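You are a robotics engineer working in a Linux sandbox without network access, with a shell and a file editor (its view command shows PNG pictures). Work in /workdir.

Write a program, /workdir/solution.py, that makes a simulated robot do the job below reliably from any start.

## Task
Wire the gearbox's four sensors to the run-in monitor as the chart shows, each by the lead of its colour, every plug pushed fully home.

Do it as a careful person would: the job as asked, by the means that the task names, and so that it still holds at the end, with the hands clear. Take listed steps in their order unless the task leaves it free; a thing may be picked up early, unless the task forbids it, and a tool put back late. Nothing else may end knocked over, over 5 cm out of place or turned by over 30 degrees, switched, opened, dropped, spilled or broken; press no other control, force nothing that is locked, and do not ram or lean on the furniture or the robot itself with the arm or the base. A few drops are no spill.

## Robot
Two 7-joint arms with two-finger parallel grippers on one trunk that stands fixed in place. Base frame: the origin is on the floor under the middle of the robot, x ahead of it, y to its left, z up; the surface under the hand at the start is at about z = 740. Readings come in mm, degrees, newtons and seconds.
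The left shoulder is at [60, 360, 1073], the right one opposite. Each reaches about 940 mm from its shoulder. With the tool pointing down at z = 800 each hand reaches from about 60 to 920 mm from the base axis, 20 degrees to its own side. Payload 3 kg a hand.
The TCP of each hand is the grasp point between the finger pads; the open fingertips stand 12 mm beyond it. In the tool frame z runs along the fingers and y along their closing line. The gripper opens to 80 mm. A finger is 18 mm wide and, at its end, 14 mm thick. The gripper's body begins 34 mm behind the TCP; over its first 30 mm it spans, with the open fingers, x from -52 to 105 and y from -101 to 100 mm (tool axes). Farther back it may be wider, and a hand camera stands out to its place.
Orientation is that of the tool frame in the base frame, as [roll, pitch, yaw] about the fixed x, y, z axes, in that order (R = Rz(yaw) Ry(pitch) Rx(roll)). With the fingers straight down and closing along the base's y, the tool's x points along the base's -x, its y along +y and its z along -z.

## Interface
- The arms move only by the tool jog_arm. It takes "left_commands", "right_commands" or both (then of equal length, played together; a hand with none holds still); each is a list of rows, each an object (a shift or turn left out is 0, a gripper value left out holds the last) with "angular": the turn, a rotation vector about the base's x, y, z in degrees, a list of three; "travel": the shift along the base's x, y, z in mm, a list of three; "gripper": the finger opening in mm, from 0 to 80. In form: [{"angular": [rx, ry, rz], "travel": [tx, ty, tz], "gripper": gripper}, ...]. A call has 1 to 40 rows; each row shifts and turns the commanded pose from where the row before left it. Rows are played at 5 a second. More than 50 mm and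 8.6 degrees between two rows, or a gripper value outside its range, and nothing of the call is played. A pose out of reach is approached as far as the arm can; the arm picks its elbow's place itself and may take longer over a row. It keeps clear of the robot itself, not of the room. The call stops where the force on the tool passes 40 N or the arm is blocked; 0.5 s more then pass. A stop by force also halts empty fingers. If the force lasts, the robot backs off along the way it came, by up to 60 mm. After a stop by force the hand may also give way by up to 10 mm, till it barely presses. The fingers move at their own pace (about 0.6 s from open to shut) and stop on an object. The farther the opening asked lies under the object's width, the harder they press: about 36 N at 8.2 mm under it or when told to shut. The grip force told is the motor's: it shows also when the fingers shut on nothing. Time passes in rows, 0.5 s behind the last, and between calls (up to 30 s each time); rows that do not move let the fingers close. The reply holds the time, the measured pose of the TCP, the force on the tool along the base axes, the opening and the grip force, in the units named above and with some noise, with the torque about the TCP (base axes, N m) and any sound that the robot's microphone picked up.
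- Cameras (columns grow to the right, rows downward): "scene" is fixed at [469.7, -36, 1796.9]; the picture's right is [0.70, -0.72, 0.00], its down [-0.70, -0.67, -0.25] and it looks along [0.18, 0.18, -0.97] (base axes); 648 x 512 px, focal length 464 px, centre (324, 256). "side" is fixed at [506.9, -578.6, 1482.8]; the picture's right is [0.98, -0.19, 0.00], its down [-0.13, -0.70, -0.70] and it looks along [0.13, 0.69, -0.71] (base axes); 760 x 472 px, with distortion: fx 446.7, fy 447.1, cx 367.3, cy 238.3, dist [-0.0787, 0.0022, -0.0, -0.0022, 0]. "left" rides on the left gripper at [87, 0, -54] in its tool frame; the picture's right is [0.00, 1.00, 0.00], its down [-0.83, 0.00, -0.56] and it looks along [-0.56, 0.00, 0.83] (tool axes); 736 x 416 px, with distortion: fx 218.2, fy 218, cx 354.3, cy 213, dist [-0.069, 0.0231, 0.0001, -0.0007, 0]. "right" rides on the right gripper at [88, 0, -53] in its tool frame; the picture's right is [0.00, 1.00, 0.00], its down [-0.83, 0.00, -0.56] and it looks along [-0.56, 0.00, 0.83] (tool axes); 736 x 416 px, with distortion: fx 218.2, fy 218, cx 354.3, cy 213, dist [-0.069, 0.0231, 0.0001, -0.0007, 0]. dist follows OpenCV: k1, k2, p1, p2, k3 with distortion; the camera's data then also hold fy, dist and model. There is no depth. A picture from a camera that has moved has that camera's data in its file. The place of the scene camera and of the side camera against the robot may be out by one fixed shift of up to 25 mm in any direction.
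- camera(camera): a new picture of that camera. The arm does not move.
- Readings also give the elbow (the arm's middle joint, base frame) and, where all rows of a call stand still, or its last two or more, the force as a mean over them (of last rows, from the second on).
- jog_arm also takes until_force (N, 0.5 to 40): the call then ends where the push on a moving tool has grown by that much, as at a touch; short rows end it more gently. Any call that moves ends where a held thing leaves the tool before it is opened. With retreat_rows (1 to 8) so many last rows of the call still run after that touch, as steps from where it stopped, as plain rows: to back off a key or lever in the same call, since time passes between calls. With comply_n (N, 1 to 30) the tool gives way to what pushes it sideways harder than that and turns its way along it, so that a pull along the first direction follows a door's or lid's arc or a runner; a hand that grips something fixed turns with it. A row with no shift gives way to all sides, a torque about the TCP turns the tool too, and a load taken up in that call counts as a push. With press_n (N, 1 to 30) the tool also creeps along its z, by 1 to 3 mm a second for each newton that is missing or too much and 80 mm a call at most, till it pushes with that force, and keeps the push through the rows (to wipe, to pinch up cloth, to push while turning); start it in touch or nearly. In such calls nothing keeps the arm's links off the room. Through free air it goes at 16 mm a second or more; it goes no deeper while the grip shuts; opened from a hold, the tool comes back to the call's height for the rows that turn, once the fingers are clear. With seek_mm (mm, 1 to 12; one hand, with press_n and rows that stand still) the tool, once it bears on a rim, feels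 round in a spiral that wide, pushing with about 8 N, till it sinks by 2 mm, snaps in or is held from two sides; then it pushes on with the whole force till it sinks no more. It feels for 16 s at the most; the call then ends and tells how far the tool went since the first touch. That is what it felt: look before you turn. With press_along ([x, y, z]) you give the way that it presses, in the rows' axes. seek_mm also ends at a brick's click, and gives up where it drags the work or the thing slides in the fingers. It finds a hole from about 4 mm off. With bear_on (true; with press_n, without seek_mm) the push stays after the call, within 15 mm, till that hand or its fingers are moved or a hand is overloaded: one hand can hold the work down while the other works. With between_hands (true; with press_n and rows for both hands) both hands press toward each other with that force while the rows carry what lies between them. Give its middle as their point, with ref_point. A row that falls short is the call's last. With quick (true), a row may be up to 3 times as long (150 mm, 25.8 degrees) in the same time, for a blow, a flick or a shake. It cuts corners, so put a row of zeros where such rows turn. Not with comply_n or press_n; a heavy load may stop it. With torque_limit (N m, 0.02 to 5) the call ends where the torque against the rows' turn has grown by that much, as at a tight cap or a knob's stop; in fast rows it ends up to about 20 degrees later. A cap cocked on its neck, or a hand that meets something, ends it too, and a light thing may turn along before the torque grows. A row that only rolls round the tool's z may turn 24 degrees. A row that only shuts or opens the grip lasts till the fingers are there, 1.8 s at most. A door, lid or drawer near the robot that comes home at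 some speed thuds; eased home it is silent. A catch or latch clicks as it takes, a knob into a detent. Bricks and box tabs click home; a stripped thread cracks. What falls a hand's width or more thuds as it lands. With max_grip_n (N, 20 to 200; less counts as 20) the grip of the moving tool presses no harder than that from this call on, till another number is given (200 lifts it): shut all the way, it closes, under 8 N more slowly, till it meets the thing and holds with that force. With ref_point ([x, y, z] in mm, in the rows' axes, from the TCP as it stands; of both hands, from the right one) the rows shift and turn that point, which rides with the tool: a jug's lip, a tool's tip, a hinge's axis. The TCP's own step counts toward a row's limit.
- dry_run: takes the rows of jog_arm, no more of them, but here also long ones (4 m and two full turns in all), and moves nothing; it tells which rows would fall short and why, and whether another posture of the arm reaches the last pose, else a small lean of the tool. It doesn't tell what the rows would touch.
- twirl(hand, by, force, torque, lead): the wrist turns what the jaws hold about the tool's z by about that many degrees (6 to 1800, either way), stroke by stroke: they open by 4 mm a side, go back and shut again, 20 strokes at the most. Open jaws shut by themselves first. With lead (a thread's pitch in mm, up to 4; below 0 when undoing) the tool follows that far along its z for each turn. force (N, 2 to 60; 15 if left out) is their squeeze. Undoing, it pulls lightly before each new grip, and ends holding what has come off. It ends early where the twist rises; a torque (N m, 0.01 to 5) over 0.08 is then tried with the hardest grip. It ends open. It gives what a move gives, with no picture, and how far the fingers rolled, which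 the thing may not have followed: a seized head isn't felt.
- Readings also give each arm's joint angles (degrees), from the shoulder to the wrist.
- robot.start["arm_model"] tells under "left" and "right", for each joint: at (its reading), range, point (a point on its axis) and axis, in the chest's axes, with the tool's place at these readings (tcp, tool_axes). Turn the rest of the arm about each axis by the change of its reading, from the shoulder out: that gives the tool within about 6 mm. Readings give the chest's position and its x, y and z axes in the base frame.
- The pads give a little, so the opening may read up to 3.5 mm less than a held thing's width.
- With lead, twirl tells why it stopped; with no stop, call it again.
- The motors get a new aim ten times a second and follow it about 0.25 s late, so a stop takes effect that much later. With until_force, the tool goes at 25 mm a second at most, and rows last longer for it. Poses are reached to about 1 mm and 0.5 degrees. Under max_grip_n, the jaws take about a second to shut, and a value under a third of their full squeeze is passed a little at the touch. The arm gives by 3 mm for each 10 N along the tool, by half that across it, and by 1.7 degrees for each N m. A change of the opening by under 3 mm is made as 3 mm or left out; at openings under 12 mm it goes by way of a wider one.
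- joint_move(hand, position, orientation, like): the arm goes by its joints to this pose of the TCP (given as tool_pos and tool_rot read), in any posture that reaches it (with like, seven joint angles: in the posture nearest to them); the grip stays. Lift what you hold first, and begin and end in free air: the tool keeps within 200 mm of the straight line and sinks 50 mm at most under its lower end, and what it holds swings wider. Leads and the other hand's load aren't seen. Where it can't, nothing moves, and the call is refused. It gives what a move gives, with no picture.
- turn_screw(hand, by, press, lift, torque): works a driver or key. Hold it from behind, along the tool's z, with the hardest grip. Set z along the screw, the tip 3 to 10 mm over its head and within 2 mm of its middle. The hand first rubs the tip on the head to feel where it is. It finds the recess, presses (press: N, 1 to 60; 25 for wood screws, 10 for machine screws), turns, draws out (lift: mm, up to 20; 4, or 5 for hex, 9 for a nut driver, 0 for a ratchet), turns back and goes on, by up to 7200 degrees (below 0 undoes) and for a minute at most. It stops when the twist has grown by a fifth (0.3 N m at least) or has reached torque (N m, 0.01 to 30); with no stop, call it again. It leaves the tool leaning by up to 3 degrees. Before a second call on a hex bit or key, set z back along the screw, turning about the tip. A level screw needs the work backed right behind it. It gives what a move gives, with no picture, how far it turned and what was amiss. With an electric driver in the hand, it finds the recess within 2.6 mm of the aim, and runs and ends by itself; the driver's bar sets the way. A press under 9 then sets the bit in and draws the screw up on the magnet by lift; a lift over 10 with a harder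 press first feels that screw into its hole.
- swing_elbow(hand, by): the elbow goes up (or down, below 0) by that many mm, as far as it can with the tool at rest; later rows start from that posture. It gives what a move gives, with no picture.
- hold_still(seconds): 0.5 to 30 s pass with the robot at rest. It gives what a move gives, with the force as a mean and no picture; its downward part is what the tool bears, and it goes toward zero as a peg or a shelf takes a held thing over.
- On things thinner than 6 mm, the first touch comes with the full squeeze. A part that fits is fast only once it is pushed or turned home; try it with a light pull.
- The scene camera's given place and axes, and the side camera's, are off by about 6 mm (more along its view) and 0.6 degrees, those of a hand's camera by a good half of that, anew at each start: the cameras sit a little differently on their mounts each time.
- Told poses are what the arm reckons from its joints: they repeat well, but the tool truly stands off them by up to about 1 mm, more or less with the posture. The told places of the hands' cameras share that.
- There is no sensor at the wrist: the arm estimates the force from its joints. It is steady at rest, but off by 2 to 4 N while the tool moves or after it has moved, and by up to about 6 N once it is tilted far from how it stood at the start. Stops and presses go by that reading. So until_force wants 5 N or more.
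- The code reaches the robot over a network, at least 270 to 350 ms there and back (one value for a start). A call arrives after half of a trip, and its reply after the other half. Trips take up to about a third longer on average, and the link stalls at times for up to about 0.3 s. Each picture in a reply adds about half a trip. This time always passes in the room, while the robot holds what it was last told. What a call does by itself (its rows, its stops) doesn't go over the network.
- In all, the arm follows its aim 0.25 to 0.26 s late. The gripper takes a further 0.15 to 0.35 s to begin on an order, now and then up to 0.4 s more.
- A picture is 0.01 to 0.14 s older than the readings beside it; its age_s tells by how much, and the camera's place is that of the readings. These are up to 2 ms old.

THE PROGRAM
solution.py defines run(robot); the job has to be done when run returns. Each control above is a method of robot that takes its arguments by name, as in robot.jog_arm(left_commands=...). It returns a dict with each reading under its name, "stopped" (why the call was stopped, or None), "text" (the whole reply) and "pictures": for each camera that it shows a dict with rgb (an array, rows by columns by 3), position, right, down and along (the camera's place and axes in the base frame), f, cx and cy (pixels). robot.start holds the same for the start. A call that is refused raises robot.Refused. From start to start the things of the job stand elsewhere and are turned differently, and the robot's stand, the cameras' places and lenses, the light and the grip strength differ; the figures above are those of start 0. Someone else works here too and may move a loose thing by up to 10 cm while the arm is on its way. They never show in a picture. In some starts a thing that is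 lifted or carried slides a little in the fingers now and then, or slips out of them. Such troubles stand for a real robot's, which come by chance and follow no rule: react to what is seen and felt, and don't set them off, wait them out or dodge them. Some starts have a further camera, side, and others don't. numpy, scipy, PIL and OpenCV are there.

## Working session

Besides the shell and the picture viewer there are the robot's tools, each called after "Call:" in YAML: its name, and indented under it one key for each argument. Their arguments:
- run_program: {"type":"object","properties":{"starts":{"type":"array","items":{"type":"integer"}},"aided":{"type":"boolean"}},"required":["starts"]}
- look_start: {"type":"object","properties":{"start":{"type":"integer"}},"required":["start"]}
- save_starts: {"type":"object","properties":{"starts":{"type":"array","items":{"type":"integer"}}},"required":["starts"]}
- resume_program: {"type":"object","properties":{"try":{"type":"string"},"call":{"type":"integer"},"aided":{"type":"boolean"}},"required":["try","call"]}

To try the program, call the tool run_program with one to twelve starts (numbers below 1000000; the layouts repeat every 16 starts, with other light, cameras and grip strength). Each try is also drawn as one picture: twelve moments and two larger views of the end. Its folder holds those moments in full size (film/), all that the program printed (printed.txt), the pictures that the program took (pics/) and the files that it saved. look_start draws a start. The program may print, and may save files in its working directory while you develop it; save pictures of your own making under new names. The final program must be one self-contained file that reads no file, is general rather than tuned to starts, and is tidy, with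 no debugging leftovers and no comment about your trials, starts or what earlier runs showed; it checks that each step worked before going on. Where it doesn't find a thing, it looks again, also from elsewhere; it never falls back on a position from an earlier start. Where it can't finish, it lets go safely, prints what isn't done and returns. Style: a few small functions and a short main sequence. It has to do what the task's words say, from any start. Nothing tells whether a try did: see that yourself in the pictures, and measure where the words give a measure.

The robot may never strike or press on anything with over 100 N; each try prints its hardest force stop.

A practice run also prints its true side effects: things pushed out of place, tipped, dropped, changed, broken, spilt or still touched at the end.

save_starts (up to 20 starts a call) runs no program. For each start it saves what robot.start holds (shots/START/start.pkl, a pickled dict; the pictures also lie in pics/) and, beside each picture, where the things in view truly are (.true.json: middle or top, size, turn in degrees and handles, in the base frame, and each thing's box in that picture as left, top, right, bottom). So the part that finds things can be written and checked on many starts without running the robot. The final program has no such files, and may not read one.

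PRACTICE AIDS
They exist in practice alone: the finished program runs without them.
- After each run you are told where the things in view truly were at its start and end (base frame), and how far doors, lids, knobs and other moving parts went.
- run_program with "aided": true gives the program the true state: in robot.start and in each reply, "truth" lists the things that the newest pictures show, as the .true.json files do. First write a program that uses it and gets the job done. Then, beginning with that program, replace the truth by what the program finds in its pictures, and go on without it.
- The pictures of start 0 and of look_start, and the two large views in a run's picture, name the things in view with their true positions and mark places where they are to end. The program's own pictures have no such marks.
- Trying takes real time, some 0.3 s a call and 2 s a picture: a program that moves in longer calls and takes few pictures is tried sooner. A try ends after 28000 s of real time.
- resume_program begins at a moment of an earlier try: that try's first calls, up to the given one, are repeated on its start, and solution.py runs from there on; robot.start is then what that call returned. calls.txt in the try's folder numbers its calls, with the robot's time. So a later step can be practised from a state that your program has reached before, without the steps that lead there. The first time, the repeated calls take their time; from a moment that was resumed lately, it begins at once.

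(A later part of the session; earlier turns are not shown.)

```bash
cd /workdir; ls; ls dev; wc -l dev/p1.py dev/pc.py dev/p2.py dev/p3.py; cat dev/build.sh; cat dev/p1.py
```

```text
dev
pics
runs
shots
solution.py
start0
v
RIG.pkl
ba0.pkl
base.py
build.sh
core.py
dbg.py
det.sh
geo.py
mont.py
old_p1.py
old_p2.py
old_p3.py
p1.py
p2.py
p3.py
pc.py
rig.pkl
seq.py
show.py
t1.py
t10.py
t11.py
t12.py
t13.py
t14.py
t15.py
t16.py
t17.py
t18.py
t19.py
t2.py
t20.py
t21.py
t22.py
t23.py
t24.py
t25.py
t3.py
t4.py
t5.py
t6.py
t7.py
t8.py
t9.py
tail1.py
top.py
  382 dev/p1.py
   35 dev/pc.py
  241 dev/p2.py
  513 dev/p3.py
 1171 total
cd /workdir; cat dev/p1.py dev/pc.py dev/p2.py dev/p3.py > dev/core.py; if [ "$1" = final ]; then cp dev/core.py solution.py; else cat dev/core.py dev/dbg.py > solution.py; fi
"""Wire the gearbox's four sensors to the run-in monitor as the chart shows.

Lengths are in mm and angles in degrees.  A hand's pose is [x, y, z, yaw, tilt]: at yaw 0
its camera is on the robot's side, and a tilt swings the fingers forward, away from the camera.
"""
import contextlib
import copy
import functools
import itertools
from dataclasses import dataclass
from types import SimpleNamespace

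import cv2
import numpy as np
from scipy import ndimage, optimize
from scipy.spatial.transform import Rotation

UP = np.array([0.0, 0.0, 1.0])
OUTWARD = {'left': 1, 'right': -1}
COLOURS = {'red': (1, 0.7), 'yellow': (41, 0.78), 'green': (134, 0.55), 'blue': (224, 0.64)}

# A plug, measured from its middle toward its pin: parts as ((along, radius), (along, radius)).
BODY = ((-14.5, 7.25), (8.0, 7.25))
BOOT = ((-25.0, 3.0), (-14.5, 4.8))
SEATED, PIN_TIP, PLUG_RADIUS = 14.7, 25.5, 7.5

BENCH = 740.0
SOCKET_HEIGHT = 45.0
OPEN, RELEASE, HELD_WIDTH, EMPTY = 80.0, 24.0, 12.9, 0.8      # openings of the fingers
ON_CORD = 40            # a grasp this far behind a plug's middle is on its cord
HOVER = 60.0
LEAD_LENGTH, LEAD_REACH = 560.0, 490.0      # plug to plug when straight; socket to plug without dragging
MOVE_COST, HOPELESS = 12.0, 60.0
ROUNDS = 45
EASY_JOINTS = [0, 0, 0, 125, 0, 65, 0]      # elbow upright, wrist untwisted

# The chart leans behind the units: its middle in the gearbox's axes, its lean and the length of its coloured lines.
CHART_MIDDLE, CHART_LEAN, CHART_LINE = (286, -155, 243), 20.0, 187


class Trouble(Exception):
    """A step did not work."""


def retry(step, choices):
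    """The result of the step with the first of the choices that lets it work."""
    for choice in choices[:-1]:
        try:
            return step(choice)
        except Trouble as trouble:
            print(f'Trying again: {trouble}')
    return step(choices[-1])


# ---------------------------------------------------------------- geometry

def way(yaw):
    """The level unit vector with this heading."""
    return np.array([np.cos(np.radians(yaw)), np.sin(np.radians(yaw)), 0.0])


def wrap(angle):
    return (angle + 180) % 360 - 180


def tool_axes(yaw, tilt):
    return Rotation.from_euler('ZY', [yaw, 180 - tilt], degrees=True).as_matrix()


def pose_of(point, yaw, tilt):
    return np.array([*point, yaw, tilt], float)


def raised(pose, by):
    return pose + [0, 0, by, 0, 0]


def grid(*ranges):
    """All combinations of the values, one to a row."""
    return np.stack(np.meshgrid(*ranges, indexing='ij'), -1).reshape(-1, len(ranges))


def climb(score, start, step):
    """The local maximum of score near start, and its value."""
    simplex = np.asarray(start, float) + np.vstack([np.zeros(len(step)), np.diag(step)])
    best = optimize.minimize(lambda x: -score(x), start, method='Nelder-Mead',
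                             options={'initial_simplex': simplex, 'xatol': 0.03, 'fatol': 1e-4})
    return best.x, -best.fun


# ---------------------------------------------------------------- cameras

class View:
    """A picture and its camera, corrected by mount: a shift in its own axes and a roll.

    Colours are judged against the bench's; if it isn't given, the picture must look down on the bench.
    """

    def __init__(self, picture, mount=(0, 0, 0, 0), bench=None):
        told = Rotation.from_matrix([picture['right'], picture['down'], picture['along']]).as_matrix()
        self.place = picture['position'] + np.asarray(mount[:3], float) @ told
        self.axes = Rotation.from_euler('z', mount[3], degrees=True).as_matrix() @ told
        self.focal = np.array([picture['f'], picture.get('fy', picture['f'])])
        self.centre = np.array([picture['cx'], picture['cy']])
        self.dist = picture.get('dist', np.zeros(5))
        self.rgb = np.asarray(picture['rgb'], np.float32)
        height, width = self.rgb.shape[:2]
        near = self.rgb[height // 6:height // 2, width // 4:3 * width // 4]
        self.bench = np.median(near, (0, 1)) + 1 if bench is None else bench

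    def pixels(self, points):
        x, y, depth = np.moveaxis((points - self.place) @ self.axes.T, -1, 0)
        x, y = (np.clip(c / np.maximum(depth, 1e-3), -4, 4) for c in (x, y))
        k1, k2, p1, p2, k3 = self.dist
        r2 = x * x + y * y
        gain = 1 + r2 * (k1 + r2 * (k2 + r2 * k3))
        bent = np.stack([x * gain + 2 * p1 * x * y + p2 * (r2 + 2 * x * x),
                         y * gain + 2 * p2 * x * y + p1 * (r2 + 2 * y * y)], -1)
        return bent * self.focal + self.centre

    def read(self, layer, points):
        """The values of a picture-sized layer where the points are seen."""
        return sample(layer, self.pixels(points))

    def grey(self, blur):
        return cv2.GaussianBlur(np.sqrt(self.rgb.mean(2)), (0, 0), blur)


def sample(layer, pixels):
    if layer.ndim == 3:
        return np.stack([sample(layer[..., c], pixels) for c in range(layer.shape[2])], -1)
    return ndimage.map_coordinates(layer, [pixels[..., 1], pixels[..., 0]], order=1)


def edge_normals(edges, inside):
    """Unit normals, pointing away from inside, of edges given as (edge, point along it, pixel)."""
    along = edges[:, -1] - edges[:, 0]
    normals = along[:, ::-1] * [1, -1] / np.linalg.norm(along, axis=1, keepdims=True)
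    return (normals * np.sign(((edges.mean(1) - inside) * normals).sum(1))[:, None])[:, None]


def pad_edges():
    """Points along the outline of the two open black finger pads, in the tool frame."""
    near, far, top, tip, inner, outer = 8.9, -10.3, -3.6, 10.25, OPEN / 2 + 2.5, OPEN / 2 + 9.35
    corners = np.array([[near, inner, tip], [near, outer, tip], [near, outer, top],
                        [far, outer, top], [far, inner, top]])
    t = np.linspace(0.15, 0.85, 8)[:, None]
    edges = corners[:-1, None] * (1 - t) + corners[1:, None] * t
    return np.concatenate([edges, edges * [1, -1, 1]])


def fit_mount(shots):
    """How a hand camera sits on its mount, from (picture, tcp, tool axes) with open fingers."""
    seen = []
    for picture, tcp, axes in shots:
        view = View(picture)
        points = tcp + pad_edges() @ axes.T
        outline = view.pixels(points)
        inside = outline.reshape(2, -1, 2).mean(1).repeat(4, 0)
        seen.append((view, view.grey(1.0), points, edge_normals(outline, inside)))

    def contrast(shift, roll=0.0):
        total = 0
        for view, grey, points, normals in seen:
            local = (points - view.place) @ view.axes.T - np.asarray(shift)[..., None, None, :]
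            local = local @ Rotation.from_euler('z', roll, degrees=True).as_matrix().T
            outline = view.pixels(view.place + local @ view.axes)
            step = sample(grey, outline + normals) - sample(grey, outline - normals)
            total = total + np.tanh(step / 3).mean((-1, -2))
        return total / len(seen)

    shifts = grid(np.arange(-12, 12.1, 1), np.arange(-12, 12.1, 1), np.arange(-12, 12.1, 2))
    start = shifts[contrast(shifts).argmax()]
    mount, fit = climb(lambda m: contrast(m[:3], m[3]), [*start, 0], [0.7, 0.7, 1.0, 0.3])
    if fit < 0.3:
        raise Trouble('the finger pads are not seen')
    return mount


# ---------------------------------------------------------------- arms

class Arm:
    def __init__(self, robot, side):
        self.robot, self.side = robot, side
        self.reply = robot.start
        self.mount = np.zeros(4)
        self.bench = None
        self.taken_at = None        # while it holds something: the pose in which it took it

    def call(self, control, **arguments):
        try:
            return getattr(self.robot, control)(**arguments)
        except self.robot.Refused as refusal:
            raise Trouble(f'{control} is refused: {refusal}') from refusal

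    def reading(self, name):
        return np.array(self.reply[f'{self.side}_{name}'], float)

    def axes(self):
        return Rotation.from_euler('xyz', self.reading('tool_rot'), degrees=True).as_matrix()

    def pose(self):
        x_axis, y_axis, z_axis = self.axes().T
        yaw, tilt = np.degrees(np.arctan2([-y_axis[0], -x_axis[2]], [y_axis[1], -z_axis[2]]))
        return pose_of(self.reading('tool_pos'), yaw, tilt)

    def rows(self, poses, step, turn):
        """Rows that lead through the poses, at most step mm and turn degrees each."""
        here, axes, rows = self.pose(), self.axes(), []
        for goal in poses:
            change = goal - here
            count = int(max(np.linalg.norm(change[:3]) / step, np.linalg.norm(change[3:]) / turn)) + 1
            for k in range(1, count + 1):
                turned = tool_axes(*(here + change * k / count)[3:])
                rows.append({'travel': (change[:3] / count).tolist(),
                             'angular': Rotation.from_matrix(turned @ axes.T).as_rotvec(degrees=True).tolist()})
                axes = turned
            here = goal
        return rows

    def jog(self, rows, **options):
        self.reply = self.call('jog_arm', **{f'{self.side}_commands': rows}, **options)
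        return self.reply

    def move(self, *poses, grip=None, step=35.0):
        """Go through the poses.  With a lead in the fingers, stop where it pulls."""
        rows = self.rows(poses, step, 7.5) + [{}, {}]
        if grip is not None:
            rows[0]['gripper'] = grip
        guard = {} if self.taken_at is None else {'until_force': 12}
        for first in range(0, len(rows), 40):
            reply = self.jog(rows[first:first + 40], **guard)
            if reply['stopped'] or 'out of reach' in reply['text']:
                raise Trouble(f"the {self.side} arm {reply['stopped'] or 'cannot reach its goal'}")

    def feel(self, goal, step=2.5):
        """Go slowly to the goal, or till something is touched.  Returns the distance left."""
        rows = self.rows([goal], step, 3.0) + [{}]
        for first in range(0, len(rows), 40):
            if self.jog(rows[first:first + 40], until_force=10)['stopped']:
                break
        return np.linalg.norm((self.pose() - goal)[:3])

    def grip(self, opening):
        self.jog([{'gripper': float(opening)}, {}, {}])
        self.taken_at = None if opening else self.pose()
        return self.reading('width')

    def unwind(self, pose):
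        """Go to a pose in free air by the joints, in an easy posture."""
        turn = Rotation.from_matrix(tool_axes(*pose[3:])).as_euler('xyz', degrees=True)
        self.reply = self.call('joint_move', hand=self.side, position=pose[:3].tolist(), orientation=turn.tolist(),
                               like=EASY_JOINTS)

    def reaches(self, *poses):
        rows = next(rows for scale in (1, 1.5, 2, 4) if len(rows := self.rows(poses, 45 * scale, 8 * scale)) <= 40)
        return 'fall short' not in self.call('dry_run', **{f'{self.side}_commands': rows})['text']

    def picture(self):
        return self.call('camera', camera=self.side)['pictures'][self.side]

    def look(self):
        return View(self.picture(), self.mount, self.bench)

    def calibrate(self, x):
        """Measure the camera's mount on the finger pads, seen against the bench this far ahead."""
        shots = []
        for y in (330, 260, 190):
            self.move(pose_of([x, y * OUTWARD[self.side], 1020], 0, -20), grip=OPEN)
            shots.append((self.picture(), self.reading('tool_pos'), self.axes()))
        self.mount = fit_mount(shots)


# ---------------------------------------------------------------- gearbox and monitor

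@dataclass(eq=False)
class Unit:
    """A box with a row of four sockets.  Its own axes: into it, to the left, up from the bench."""
    name: str
    pitch: float
    blocks: list            # (front, back, middle, half width, height); the first is the housing
    tilts: tuple            # tilts of the hand that let it push a plug home here
    labels: tuple           # depth and height of the sockets' labels, and how much larger the chart prints them
    origin: np.ndarray = None
    yaw: float = 0.0

    def at(self, local):
        return self.origin + np.asarray(local, float) @ np.array([way(self.yaw), way(self.yaw + 90), UP])


@dataclass(eq=False)
class End:
    """One end of a lead, the socket it belongs in and the arm that serves that socket."""
    colour: str
    arm: Arm
    unit: Unit
    index: int              # of the socket, from the left
    state: str = 'loose'    # then 'started', then 'home'
    plug: 'Plug' = None     # where it was last seen lying
    partner: 'End' = None
    failures: np.ndarray = 0.0      # a penalty for each kind of grasp
    gap: float = 0.0        # how far it was last seen short of home
    laid_at: tuple = ()     # the places it was moved to
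    drags: int = 0
    pushes: int = 0

    def at(self, local):
        """A point given from the mouth of the socket."""
        return self.unit.at(np.add(local, [0, (1.5 - self.index) * self.unit.pitch, SOCKET_HEIGHT]))

    def __str__(self):
        return f'{self.colour} plug for socket {self.index + 1} of the {self.unit.name}'


def new_units():
    bosses = [(0, 25, middle, 13, 58) for middle in (90, 30, -30, -90)]
    gearbox = Unit('gearbox', 60.0, [(25, 125, 0, 121, 122), (19, 131, 0, 130, 93), (0, 150, 0, 149, 15),
                                     (60, 90, 0, 157, 65), (52, 98, 0, 24, 168), (63, 87, 0, 108, 132),
                                     *bosses], (10, 20, 30), (22, 104.5, 2.22))
    monitor = Unit('monitor', 52.0, [(0, 128, 0, 115, 118), (8, 120, 0, 132, 8)], (30,), (0, 72.5, 1.48))
    return gearbox, monitor


def find_housing(unit, view):
    """Place the unit roughly by its top: the gearbox's is blue, the monitor's pale."""
    front, back, _, half, height = unit.blocks[0]
    cell = 4.0
    xs, ys = np.arange(450, 1100, cell), np.arange(-650, 750, cell)
    points = grid(xs, ys, [BENCH + height]).reshape(len(xs), len(ys), 3)
    red, green, blue = np.moveaxis(view.read(view.rgb, points) / view.bench, -1, 0)
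    top = (blue > 1.35 * green) & (blue > 1.9 * red) if unit.name == 'gearbox' else (red > 1.25) & (red > blue)
    inner = np.array([back - front, 2 * half]) // cell
    share = [ndimage.uniform_filter(top.astype(float), size.astype(int), mode='constant') * size.prod()
             for size in (inner, inner + 12)]
    fit = share[0] / inner.prod() - (share[1] - share[0]) / ((inner + 12).prod() - inner.prod())
    i, j = np.unravel_index(fit.argmax(), fit.shape)
    unit.origin, unit.yaw = np.array([xs[i] - (front + back) / 2, ys[j], BENCH]), 0.0
    if fit[i, j] < 0.4:
        raise Trouble(f'the {unit.name} is not seen')


def hole_fit(view, grey, centres, yaw):
    """How much each centre on an upright face looks like a dark hole in a lighter ring."""
    offsets = grid(np.arange(-4.2, 4.3, 0.7), np.arange(-4.2, 4.3, 0.7))
    offsets = offsets[np.hypot(*offsets.T) < 4.3]
    pattern = np.tanh((np.hypot(*offsets.T) - 3.1) / 0.7)
    pattern = (pattern - pattern.mean()) / pattern.std()
    seen = view.read(grey, centres[..., None, :] + offsets @ [way(yaw + 90), UP])
    return (seen * pattern).mean(-1) / (seen.std(-1) + 0.1)


def find_sockets(unit, view, reach):
    """Fit the row of sockets within reach mm of where the unit is thought to be."""
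    grey = view.grey(0.6)

    def fit(shifts, turn):
        row = np.outer((1.5 - np.arange(4)) * unit.pitch, way(unit.yaw + turn + 90))
        centres = unit.origin + SOCKET_HEIGHT * UP + np.asarray(shifts)[..., None, :] + row
        return hole_fit(view, grey, centres, unit.yaw + turn)

    span = np.linspace(-reach, reach, 23)
    shifts = grid(span, span, [-2, 0, 2])
    scores = np.array([fit(shifts, turn).mean(-1) for turn in (-4, 0, 4)])
    starts = [[*shifts[k], 4 * t - 4] for t, k in enumerate(scores.argmax(1))]
    best, _ = max((climb(lambda x: fit(x[:3], x[3]).mean(), start, [1, 1, 1, 1]) for start in starts),
                  key=lambda found: found[1])
    each = np.sort(fit(best[:3], best[3]))
    if each[1] < 0.6 or each[0] < 0.2 or abs(best[2]) > 6:
        raise Trouble(f'the sockets of the {unit.name} are not seen')
    unit.origin, unit.yaw = unit.origin + best[:3], unit.yaw + best[3]


def locate(arm, unit, place):
    """Find a unit from above this place, then measure its sockets from two nearer ones."""
    arm.move(pose_of([place[0], place[1] * OUTWARD[arm.side], 1060], 0, 15), grip=OPEN)
    overview = View(arm.picture(), arm.mount)
    arm.bench = overview.bench
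    find_housing(unit, overview)
    for spot, reach in (([-95, 0, 115], 22), ([-45, 0, 90], 3)):
        arm.move(pose_of(unit.at(spot), unit.yaw, 30))
        find_sockets(unit, arm.look(), reach)
    arm.move(pose_of(unit.at([-95, 0, 150]), unit.yaw, 20))
```

```bash
cd /workdir; cat dev/pc.py dev/p2.py
```

```text
# ---------------------------------------------------------------- the chart

def flat_picture(view, layer, unit, middle, size, scale=1.0, lean=0.0):
    """A layer as it is on a face by the unit that leans back by lean: size in pixels, scale pixels to the mm."""
    left, up = (np.arange(extent / 2, -extent / 2, -1.0) / scale for extent in size)
    local = middle + grid(up, left) @ [[np.sin(np.radians(lean)), 0, np.cos(np.radians(lean))], [0, 1, 0]]
    return view.read(layer, unit.at(local)).reshape(len(up), len(left)).astype(np.float32)


def chart_row(view, gearbox, colour):
    """Pictures of the sensor's name and the monitor's letter at the two ends of the chart's line of this colour."""
    paper, line = (flat_picture(view, layer, gearbox, CHART_MIDDLE, (600, 320), lean=CHART_LEAN)
                   for layer in (view.grey(0.5), Sight(view, colour).layer))
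    thin = line - np.maximum(np.roll(line, 10, 0), np.roll(line, -10, 0))
    long = cv2.blur(thin, (CHART_LINE, 3), borderType=cv2.BORDER_CONSTANT)[30:-30, 220:-140]
    row, column = np.add(np.unravel_index(long.argmax(), long.shape), [30, 220])
    if long.max() < 0.2:
        raise Trouble(f'the {colour} line of the chart is not seen')
    return paper[row - 29:row + 11, column - 216:column - 102], paper[row - 29:row + 11, column + 98:column + 139]


def matching_sockets(view, unit, signs):
    """For each sign from the chart, the socket of this unit that is labelled with it."""
    depth, height, scale = unit.labels
    grey, size = view.grey(0.5), np.add(signs[0].shape[::-1], 20)
    labels = [[flat_picture(view, grey, unit, [depth, (1.5 - index) * unit.pitch, height], size, scale * zoom)
               for zoom in (0.95, 1.0, 1.05)] for index in range(4)]
    fits = np.array([[max(cv2.matchTemplate(label, sign, cv2.TM_CCOEFF_NORMED).max() for label in zoomed)
                      for zoomed in labels] for sign in signs])
    *_, second, best = sorted(itertools.permutations(range(4)), key=lambda order: fits[range(4), order].sum())
    if fits[range(4), best].min() < 0.6 or (fits[range(4), best] - fits[range(4), second]).sum() < 0.1:
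        raise Trouble(f'the labels of the {unit.name} cannot be matched to the chart')
    return best


# ---------------------------------------------------------------- seeing plugs

def unit_mask(view, ends):
    """Where the units and the plugs in them are seen: the gearbox is blue, one socket brass."""
    boxes = [unit.at(grid([front - 2, back], [middle - half - 2, middle + half + 2], [10 if front else 30, height + 2]))
             for unit in {end.unit for end in ends} for front, back, middle, half, height in unit.blocks if height > 20]
    boxes += [end.at(grid([-42, 0], [-10, 10], [-9, 9])) for end in ends if end.state != 'loose']
    mask = np.zeros(view.rgb.shape[:2], np.uint8)
    for corners in boxes:
        cv2.fillConvexPoly(mask, cv2.convexHull(view.pixels(corners).astype(np.int32)), 1)
    return mask > 0


class Sight:
    """How plainly each pixel shows a lead's colour, and where other leads or the ends' units may hide it."""

    def __init__(self, view, colour, ends=()):
        hue, strength = COLOURS[colour]
        hues, saturation, self.light = cv2.split(cv2.cvtColor(view.rgb / view.bench, cv2.COLOR_RGB2HSV))
        vivid = saturation * self.light / (self.light + 0.1)
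        near = np.clip((28 - np.abs(wrap(hues - hue))) / 10, 0, 1)
        units = unit_mask(view, ends)
        self.view = view
        self.layer = near * np.clip((vivid - 0.08) / (strength - 0.16), 0, 1) * ~units
        self.hidden = units | ndimage.binary_dilation((vivid > 0.3) & (near == 0)) & (self.layer < 0.7)
        self.maybe = np.maximum(self.layer, 0.4 * self.hidden)


def outline_distance(view, centre, axis, part, pixels):
    """How far the pixels lie outside the outline of a round part of a plug."""
    side = np.cross(UP, axis)
    angles = np.arange(12) * np.pi / 6
    ring = np.outer(np.cos(angles), side) + np.outer(np.sin(angles), np.cross(axis, side))
    rims = np.concatenate([centre + along * axis + radius * ring for along, radius in part])
    corners = cv2.convexHull(view.pixels(rims).astype(np.float32))[:, 0]
    edges = np.roll(corners, -1, 0) - corners
    normals = edges[:, ::-1] * [1, -1] / (np.linalg.norm(edges, axis=1, keepdims=True) + 1e-9)
    return (pixels @ normals.T - (corners * normals).sum(1)).max(-1)


def plug_match(sight, place):
    """A function that tells, from 0 to 1, how well a plug near this place explains the picture."""
    view = sight.view
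    column, row = view.pixels(place)
    reach = 38 * view.focal[0] / np.linalg.norm(place - view.place)
    height, width = sight.layer.shape
    pixels = grid(np.arange(max(int(column - reach), 0), min(int(column + reach), width)),
                  np.arange(max(int(row - reach), 0), min(int(row + reach), height)))
    seen, hidden = (layer[pixels[:, 1], pixels[:, 0]] for layer in (sight.layer, sight.hidden))

    def match(centre, axis):
        outside = outline_distance(view, centre, axis, BODY, pixels)
        body = np.clip(0.5 - outside / 1.5, 0, 1)
        weight = np.clip(4 - outside, 0, 1) * np.where(hidden, 0.2, 1)
        if (view.place - centre) @ axis < BODY[0][0]:
            weight = weight * np.clip(outline_distance(view, centre, axis, BOOT, pixels), 0, 1)
        return 2 * (weight * body * seen).sum() / ((weight * (body ** 2 + seen ** 2)).sum() + 1e-6)

    return match


@dataclass(eq=False)
class Plug:
    centre: np.ndarray
    heading: float
    fit: float = 0.0


def fit_lying(sight, plug):
    """The plug on the bench that best explains the picture, starting from a guess."""
    match = plug_match(sight, plug.centre)
    (x, y, heading), fit = climb(lambda p: match(np.array([p[0], p[1], plug.centre[2]]), way(p[2])),
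                                 [*plug.centre[:2], plug.heading], [3, 3, 10])
    return Plug(np.array([x, y, plug.centre[2]]), wrap(heading), fit)


def about(sight, layer, centre, headings, along, across):
    """A layer's values on a level grid round the centre, for each heading."""
    offsets = grid(along, across) @ np.array([[way(h), way(h + 90)] for h in headings])
    return sight.view.read(layer, centre + offsets).reshape(len(headings), len(along), len(across))


def runs_on(sight, centre, headings):
    """From 0 to 2, how much of the colour is seen where a plug has its black boot and its bare pin."""
    return sum(about(sight, sight.layer, centre, headings, along, np.arange(-6, 7, 2)).max(2).mean(1)
               for along in ([-19, -21], [14, 18, 22, 26]))


def likeness(sight, centre, headings):
    """For each heading, how much a coloured body, a black boot and a cord are seen in line."""
    def at(layer, along, across):
        return about(sight, layer, centre, headings, along, across)

    body = at(sight.maybe, [-11, -7, -3, 1, 5], [-4, 0, 4]).mean((1, 2))
    beside = at(sight.layer, [-11, -3, 5], [-12, 12]).mean((1, 2))
    cord = at(sight.layer, [-30, -35, -40], np.arange(-8, 9, 2)).max(2).mean(1)
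    boot = at(sight.light, [-18, -20, -22], [0]).mean((1, 2)) / (np.median(at(sight.light, [-20], [-14, 14])) + 0.01)
    return body - beside / 2 - 0.3 * runs_on(sight, centre, headings) + 0.4 * cord + 0.4 * np.clip(1 - boot, 0, 1)


def guess_lying(sight, spot):
    """The likeliest plug whose body is seen at this spot; its fit is its likeness."""
    headings = np.arange(-180, 180, 15)
    guesses = [(likeness(sight, spot + shift, headings), spot + shift) for shift in grid([-5, 0, 5], [-5, 0, 5], [0])]
    scores, centre = max(guesses, key=lambda guess: guess[0].max())
    return Plug(centre, headings[scores.argmax()], scores.max())


def confirm_lying(sight, guess):
    """The guess fitted to the picture, either way round; its fit is low if it is only a stretch of cord."""
    plug = fit_lying(sight, guess)
    turned = Plug(plug.centre + sum(BODY[k][0] for k in (0, 1)) * way(plug.heading), wrap(plug.heading + 180), plug.fit)
    plug = max(plug, turned, key=lambda plug: likeness(sight, plug.centre, [plug.heading])[0])
    strayed = np.linalg.norm(plug.centre - guess.centre) > 16
    return Plug(plug.centre, plug.heading, plug.fit - 0.25 * runs_on(sight, plug.centre, [plug.heading])[0] - strayed)


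def gap_of(view, end):
    """How far the plug seen in this end's socket is short of home; None if there is none."""
    match, axis = plug_match(Sight(view, end.colour), end.at([-24, 0, 0])), way(end.unit.yaw)
    (gap, aside), fit = climb(lambda p: match(end.at([-SEATED - p[0], p[1], 1]), axis), [2, 0], [3, 1])
    return gap if fit > 0.75 and -6 < gap < 14 and abs(aside) < 6 else None


# ---------------------------------------------------------------- the bench map

def hand_points(opening):
    """Points on the parts of the hand that can meet something, in the tool frame."""
    fingers = [grid(np.linspace(-9, 9, 5), side * (opening / 2 + np.linspace(0, thick, 5)), [z])
               for z, thick in ((12, 14), (0, 16), (-15, 21), (-30, 26)) for side in (-1, 1)]
    body = [grid([x], np.linspace(-101, 101, 26), [z])
            for x, z in ((-20, -34), (0, -34), (20, -34), (-31, -55), (31, -55), (-31, -100), (31, -100))]
    cameras = [grid([x], np.linspace(-24, 24, 7), [z])
               for x, z in ((-28, -45), (-40, -45), (-52, -45), (-52, -82), (50, -62), (74, -63), (81, -54),
                            (88, -43), (95, -48), (103, -52), (110, -57), (96, -79))]
    wrist = [np.array([60 * way(angle) + z * UP for angle in range(0, 360, 15)]) for z in (-130, -200)]
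    return np.concatenate(fingers + body + cameras + wrist)


def placed(poses, opening):
    """The hand's points at each of these poses."""
    poses = np.asarray(poses)
    axes = np.array([tool_axes(*pose[3:]).T for pose in poses])
    return poses[:, None, :3] + hand_points(opening) @ axes


class Site:
    """A map of the bench: the heights of what the hands must not touch, and where the cords lie."""
    CELL = 2.0

    def __init__(self, ends):
        units = {end.unit for end in ends}
        self.middle = np.mean([unit.origin for unit in units], 0)
        self.level = self.middle[2]
        self.corner = self.middle[:2] - [400, 620]
        self.heights = np.zeros((330, 620), np.float32)
        self.cords = {}
        for unit in units:
            for front, back, centre, half, height in [*unit.blocks, (120, 300, 0, 600, 150)]:
                self.add(unit.at(grid([front - 4, back + 4], [centre - half - 4, centre + half + 4], [0])), height + 4)
        self.heights = self.plus(seated=[end for end in ends if end.state != 'loose']).heights

    def cells(self, points):
        index = np.rint((points[..., :2] - self.corner) / self.CELL).astype(int)
        return tuple(np.clip(index[..., k], 0, self.heights.shape[k] - 1) for k in (0, 1))

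    def points(self, height):
        rows, columns = self.heights.shape
        flat = grid(np.arange(rows), np.arange(columns)) * self.CELL + self.corner
        return np.c_[flat, np.full(len(flat), self.level + height)].reshape(rows, columns, 3)

    def add(self, corners, height):
        outline = cv2.convexHull(np.stack(self.cells(corners)[::-1], -1).astype(np.int32))
        block = cv2.fillConvexPoly(np.zeros_like(self.heights), outline, float(height))
        self.heights = np.maximum(self.heights, block)

    def plus(self, lying=(), seated=(), margin=0):
        """A copy with these plugs lying about, these ends plugged in, and everything grown by a margin."""
        site = copy.copy(self)
        for plug in lying:
            frame = [way(plug.heading), way(plug.heading + 90)]
            site.add(plug.centre + grid([-24, 25], [-9, 9]) @ frame, 2 * PLUG_RADIUS + 1)
        for end in seated:
            site.add(end.at(grid([-58, 0], [-9, 9], [0])), SOCKET_HEIGHT + 9)
        if margin:
            site.heights = ndimage.maximum_filter(site.heights, int(2 * margin / self.CELL) + 1) + margin
        return site

    def among(self, ends, *without):
        """A copy with all loose plugs on it but those of the given ends."""
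        return self.plus(lying=[end.plug for end in ends if end.plug and end not in without])

    def clearance(self, points):
        """How far the lowest of each set of points is above what is under it."""
        return (points[..., 2] - self.level - self.heights[self.cells(points)]).min(-1)

    def other_cords(self, *colours):
        return np.max([cords for other, cords in self.cords.items() if other not in colours], 0)


def peaks(layer, least, apart):
    """The cells of a map's high spots, the highest first."""
    layer, cells = layer.copy(), []
    while len(cells) < 80 and layer.max() > least:
        row, column = np.unravel_index(layer.argmax(), layer.shape)
        cv2.circle(layer, (int(column), int(row)), round(apart / Site.CELL), 0.0, -1)
        cells.append((row, column))
    return cells


def find_plugs(site, views, ends, colour):
    """The plugs of this colour seen lying on the bench, the surest first.  Maps its cord as well."""
    points = site.points(PLUG_RADIUS - 1)
    nearest = np.argmin([np.linalg.norm(points - view.place, axis=-1) for view in views], 0)
    sights = [Sight(view, colour, ends) for view in views]
    seen = np.choose(nearest, [cv2.remap(sight.layer, sight.view.pixels(points).astype(np.float32), None,
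                                         cv2.INTER_LINEAR) for sight in sights])
    site.cords[colour] = seen = seen * (cv2.blur(seen, (31, 31)) < 0.35)
    cells = peaks(cv2.GaussianBlur(seen, (0, 0), 2.5) * (site.heights < 60), 0.22, 22)
    guesses = [(guess_lying(sights[nearest[cell]], points[cell] + UP), sights[nearest[cell]]) for cell in cells]
    plugs = []
    for guess, sight in sorted(guesses, key=lambda guess: -guess[0].fit)[:5]:
        plug = confirm_lying(sight, guess)
        if plug.fit > 0.74 and all(np.linalg.norm(plug.centre - other.centre) > 12 for other in plugs):
            plugs.append(plug)
    return sorted(plugs, key=lambda plug: -plug.fit)


def trace_cord(site, colour, start):
    """Points along a cord, a finger's width apart, in order from the end near start."""
    points = site.points(PLUG_RADIUS)
    spots = [points[cell] for cell in peaks(cv2.GaussianBlur(site.cords[colour], (0, 0), 1.0), 0.2, 14)]
    chain = [start]
    while spots:
        distances = np.linalg.norm((spots - chain[-1])[:, :2], axis=1)
        if distances.min() > 90:
            break
        chain.append(spots.pop(distances.argmin()))
    return np.array(chain)
```

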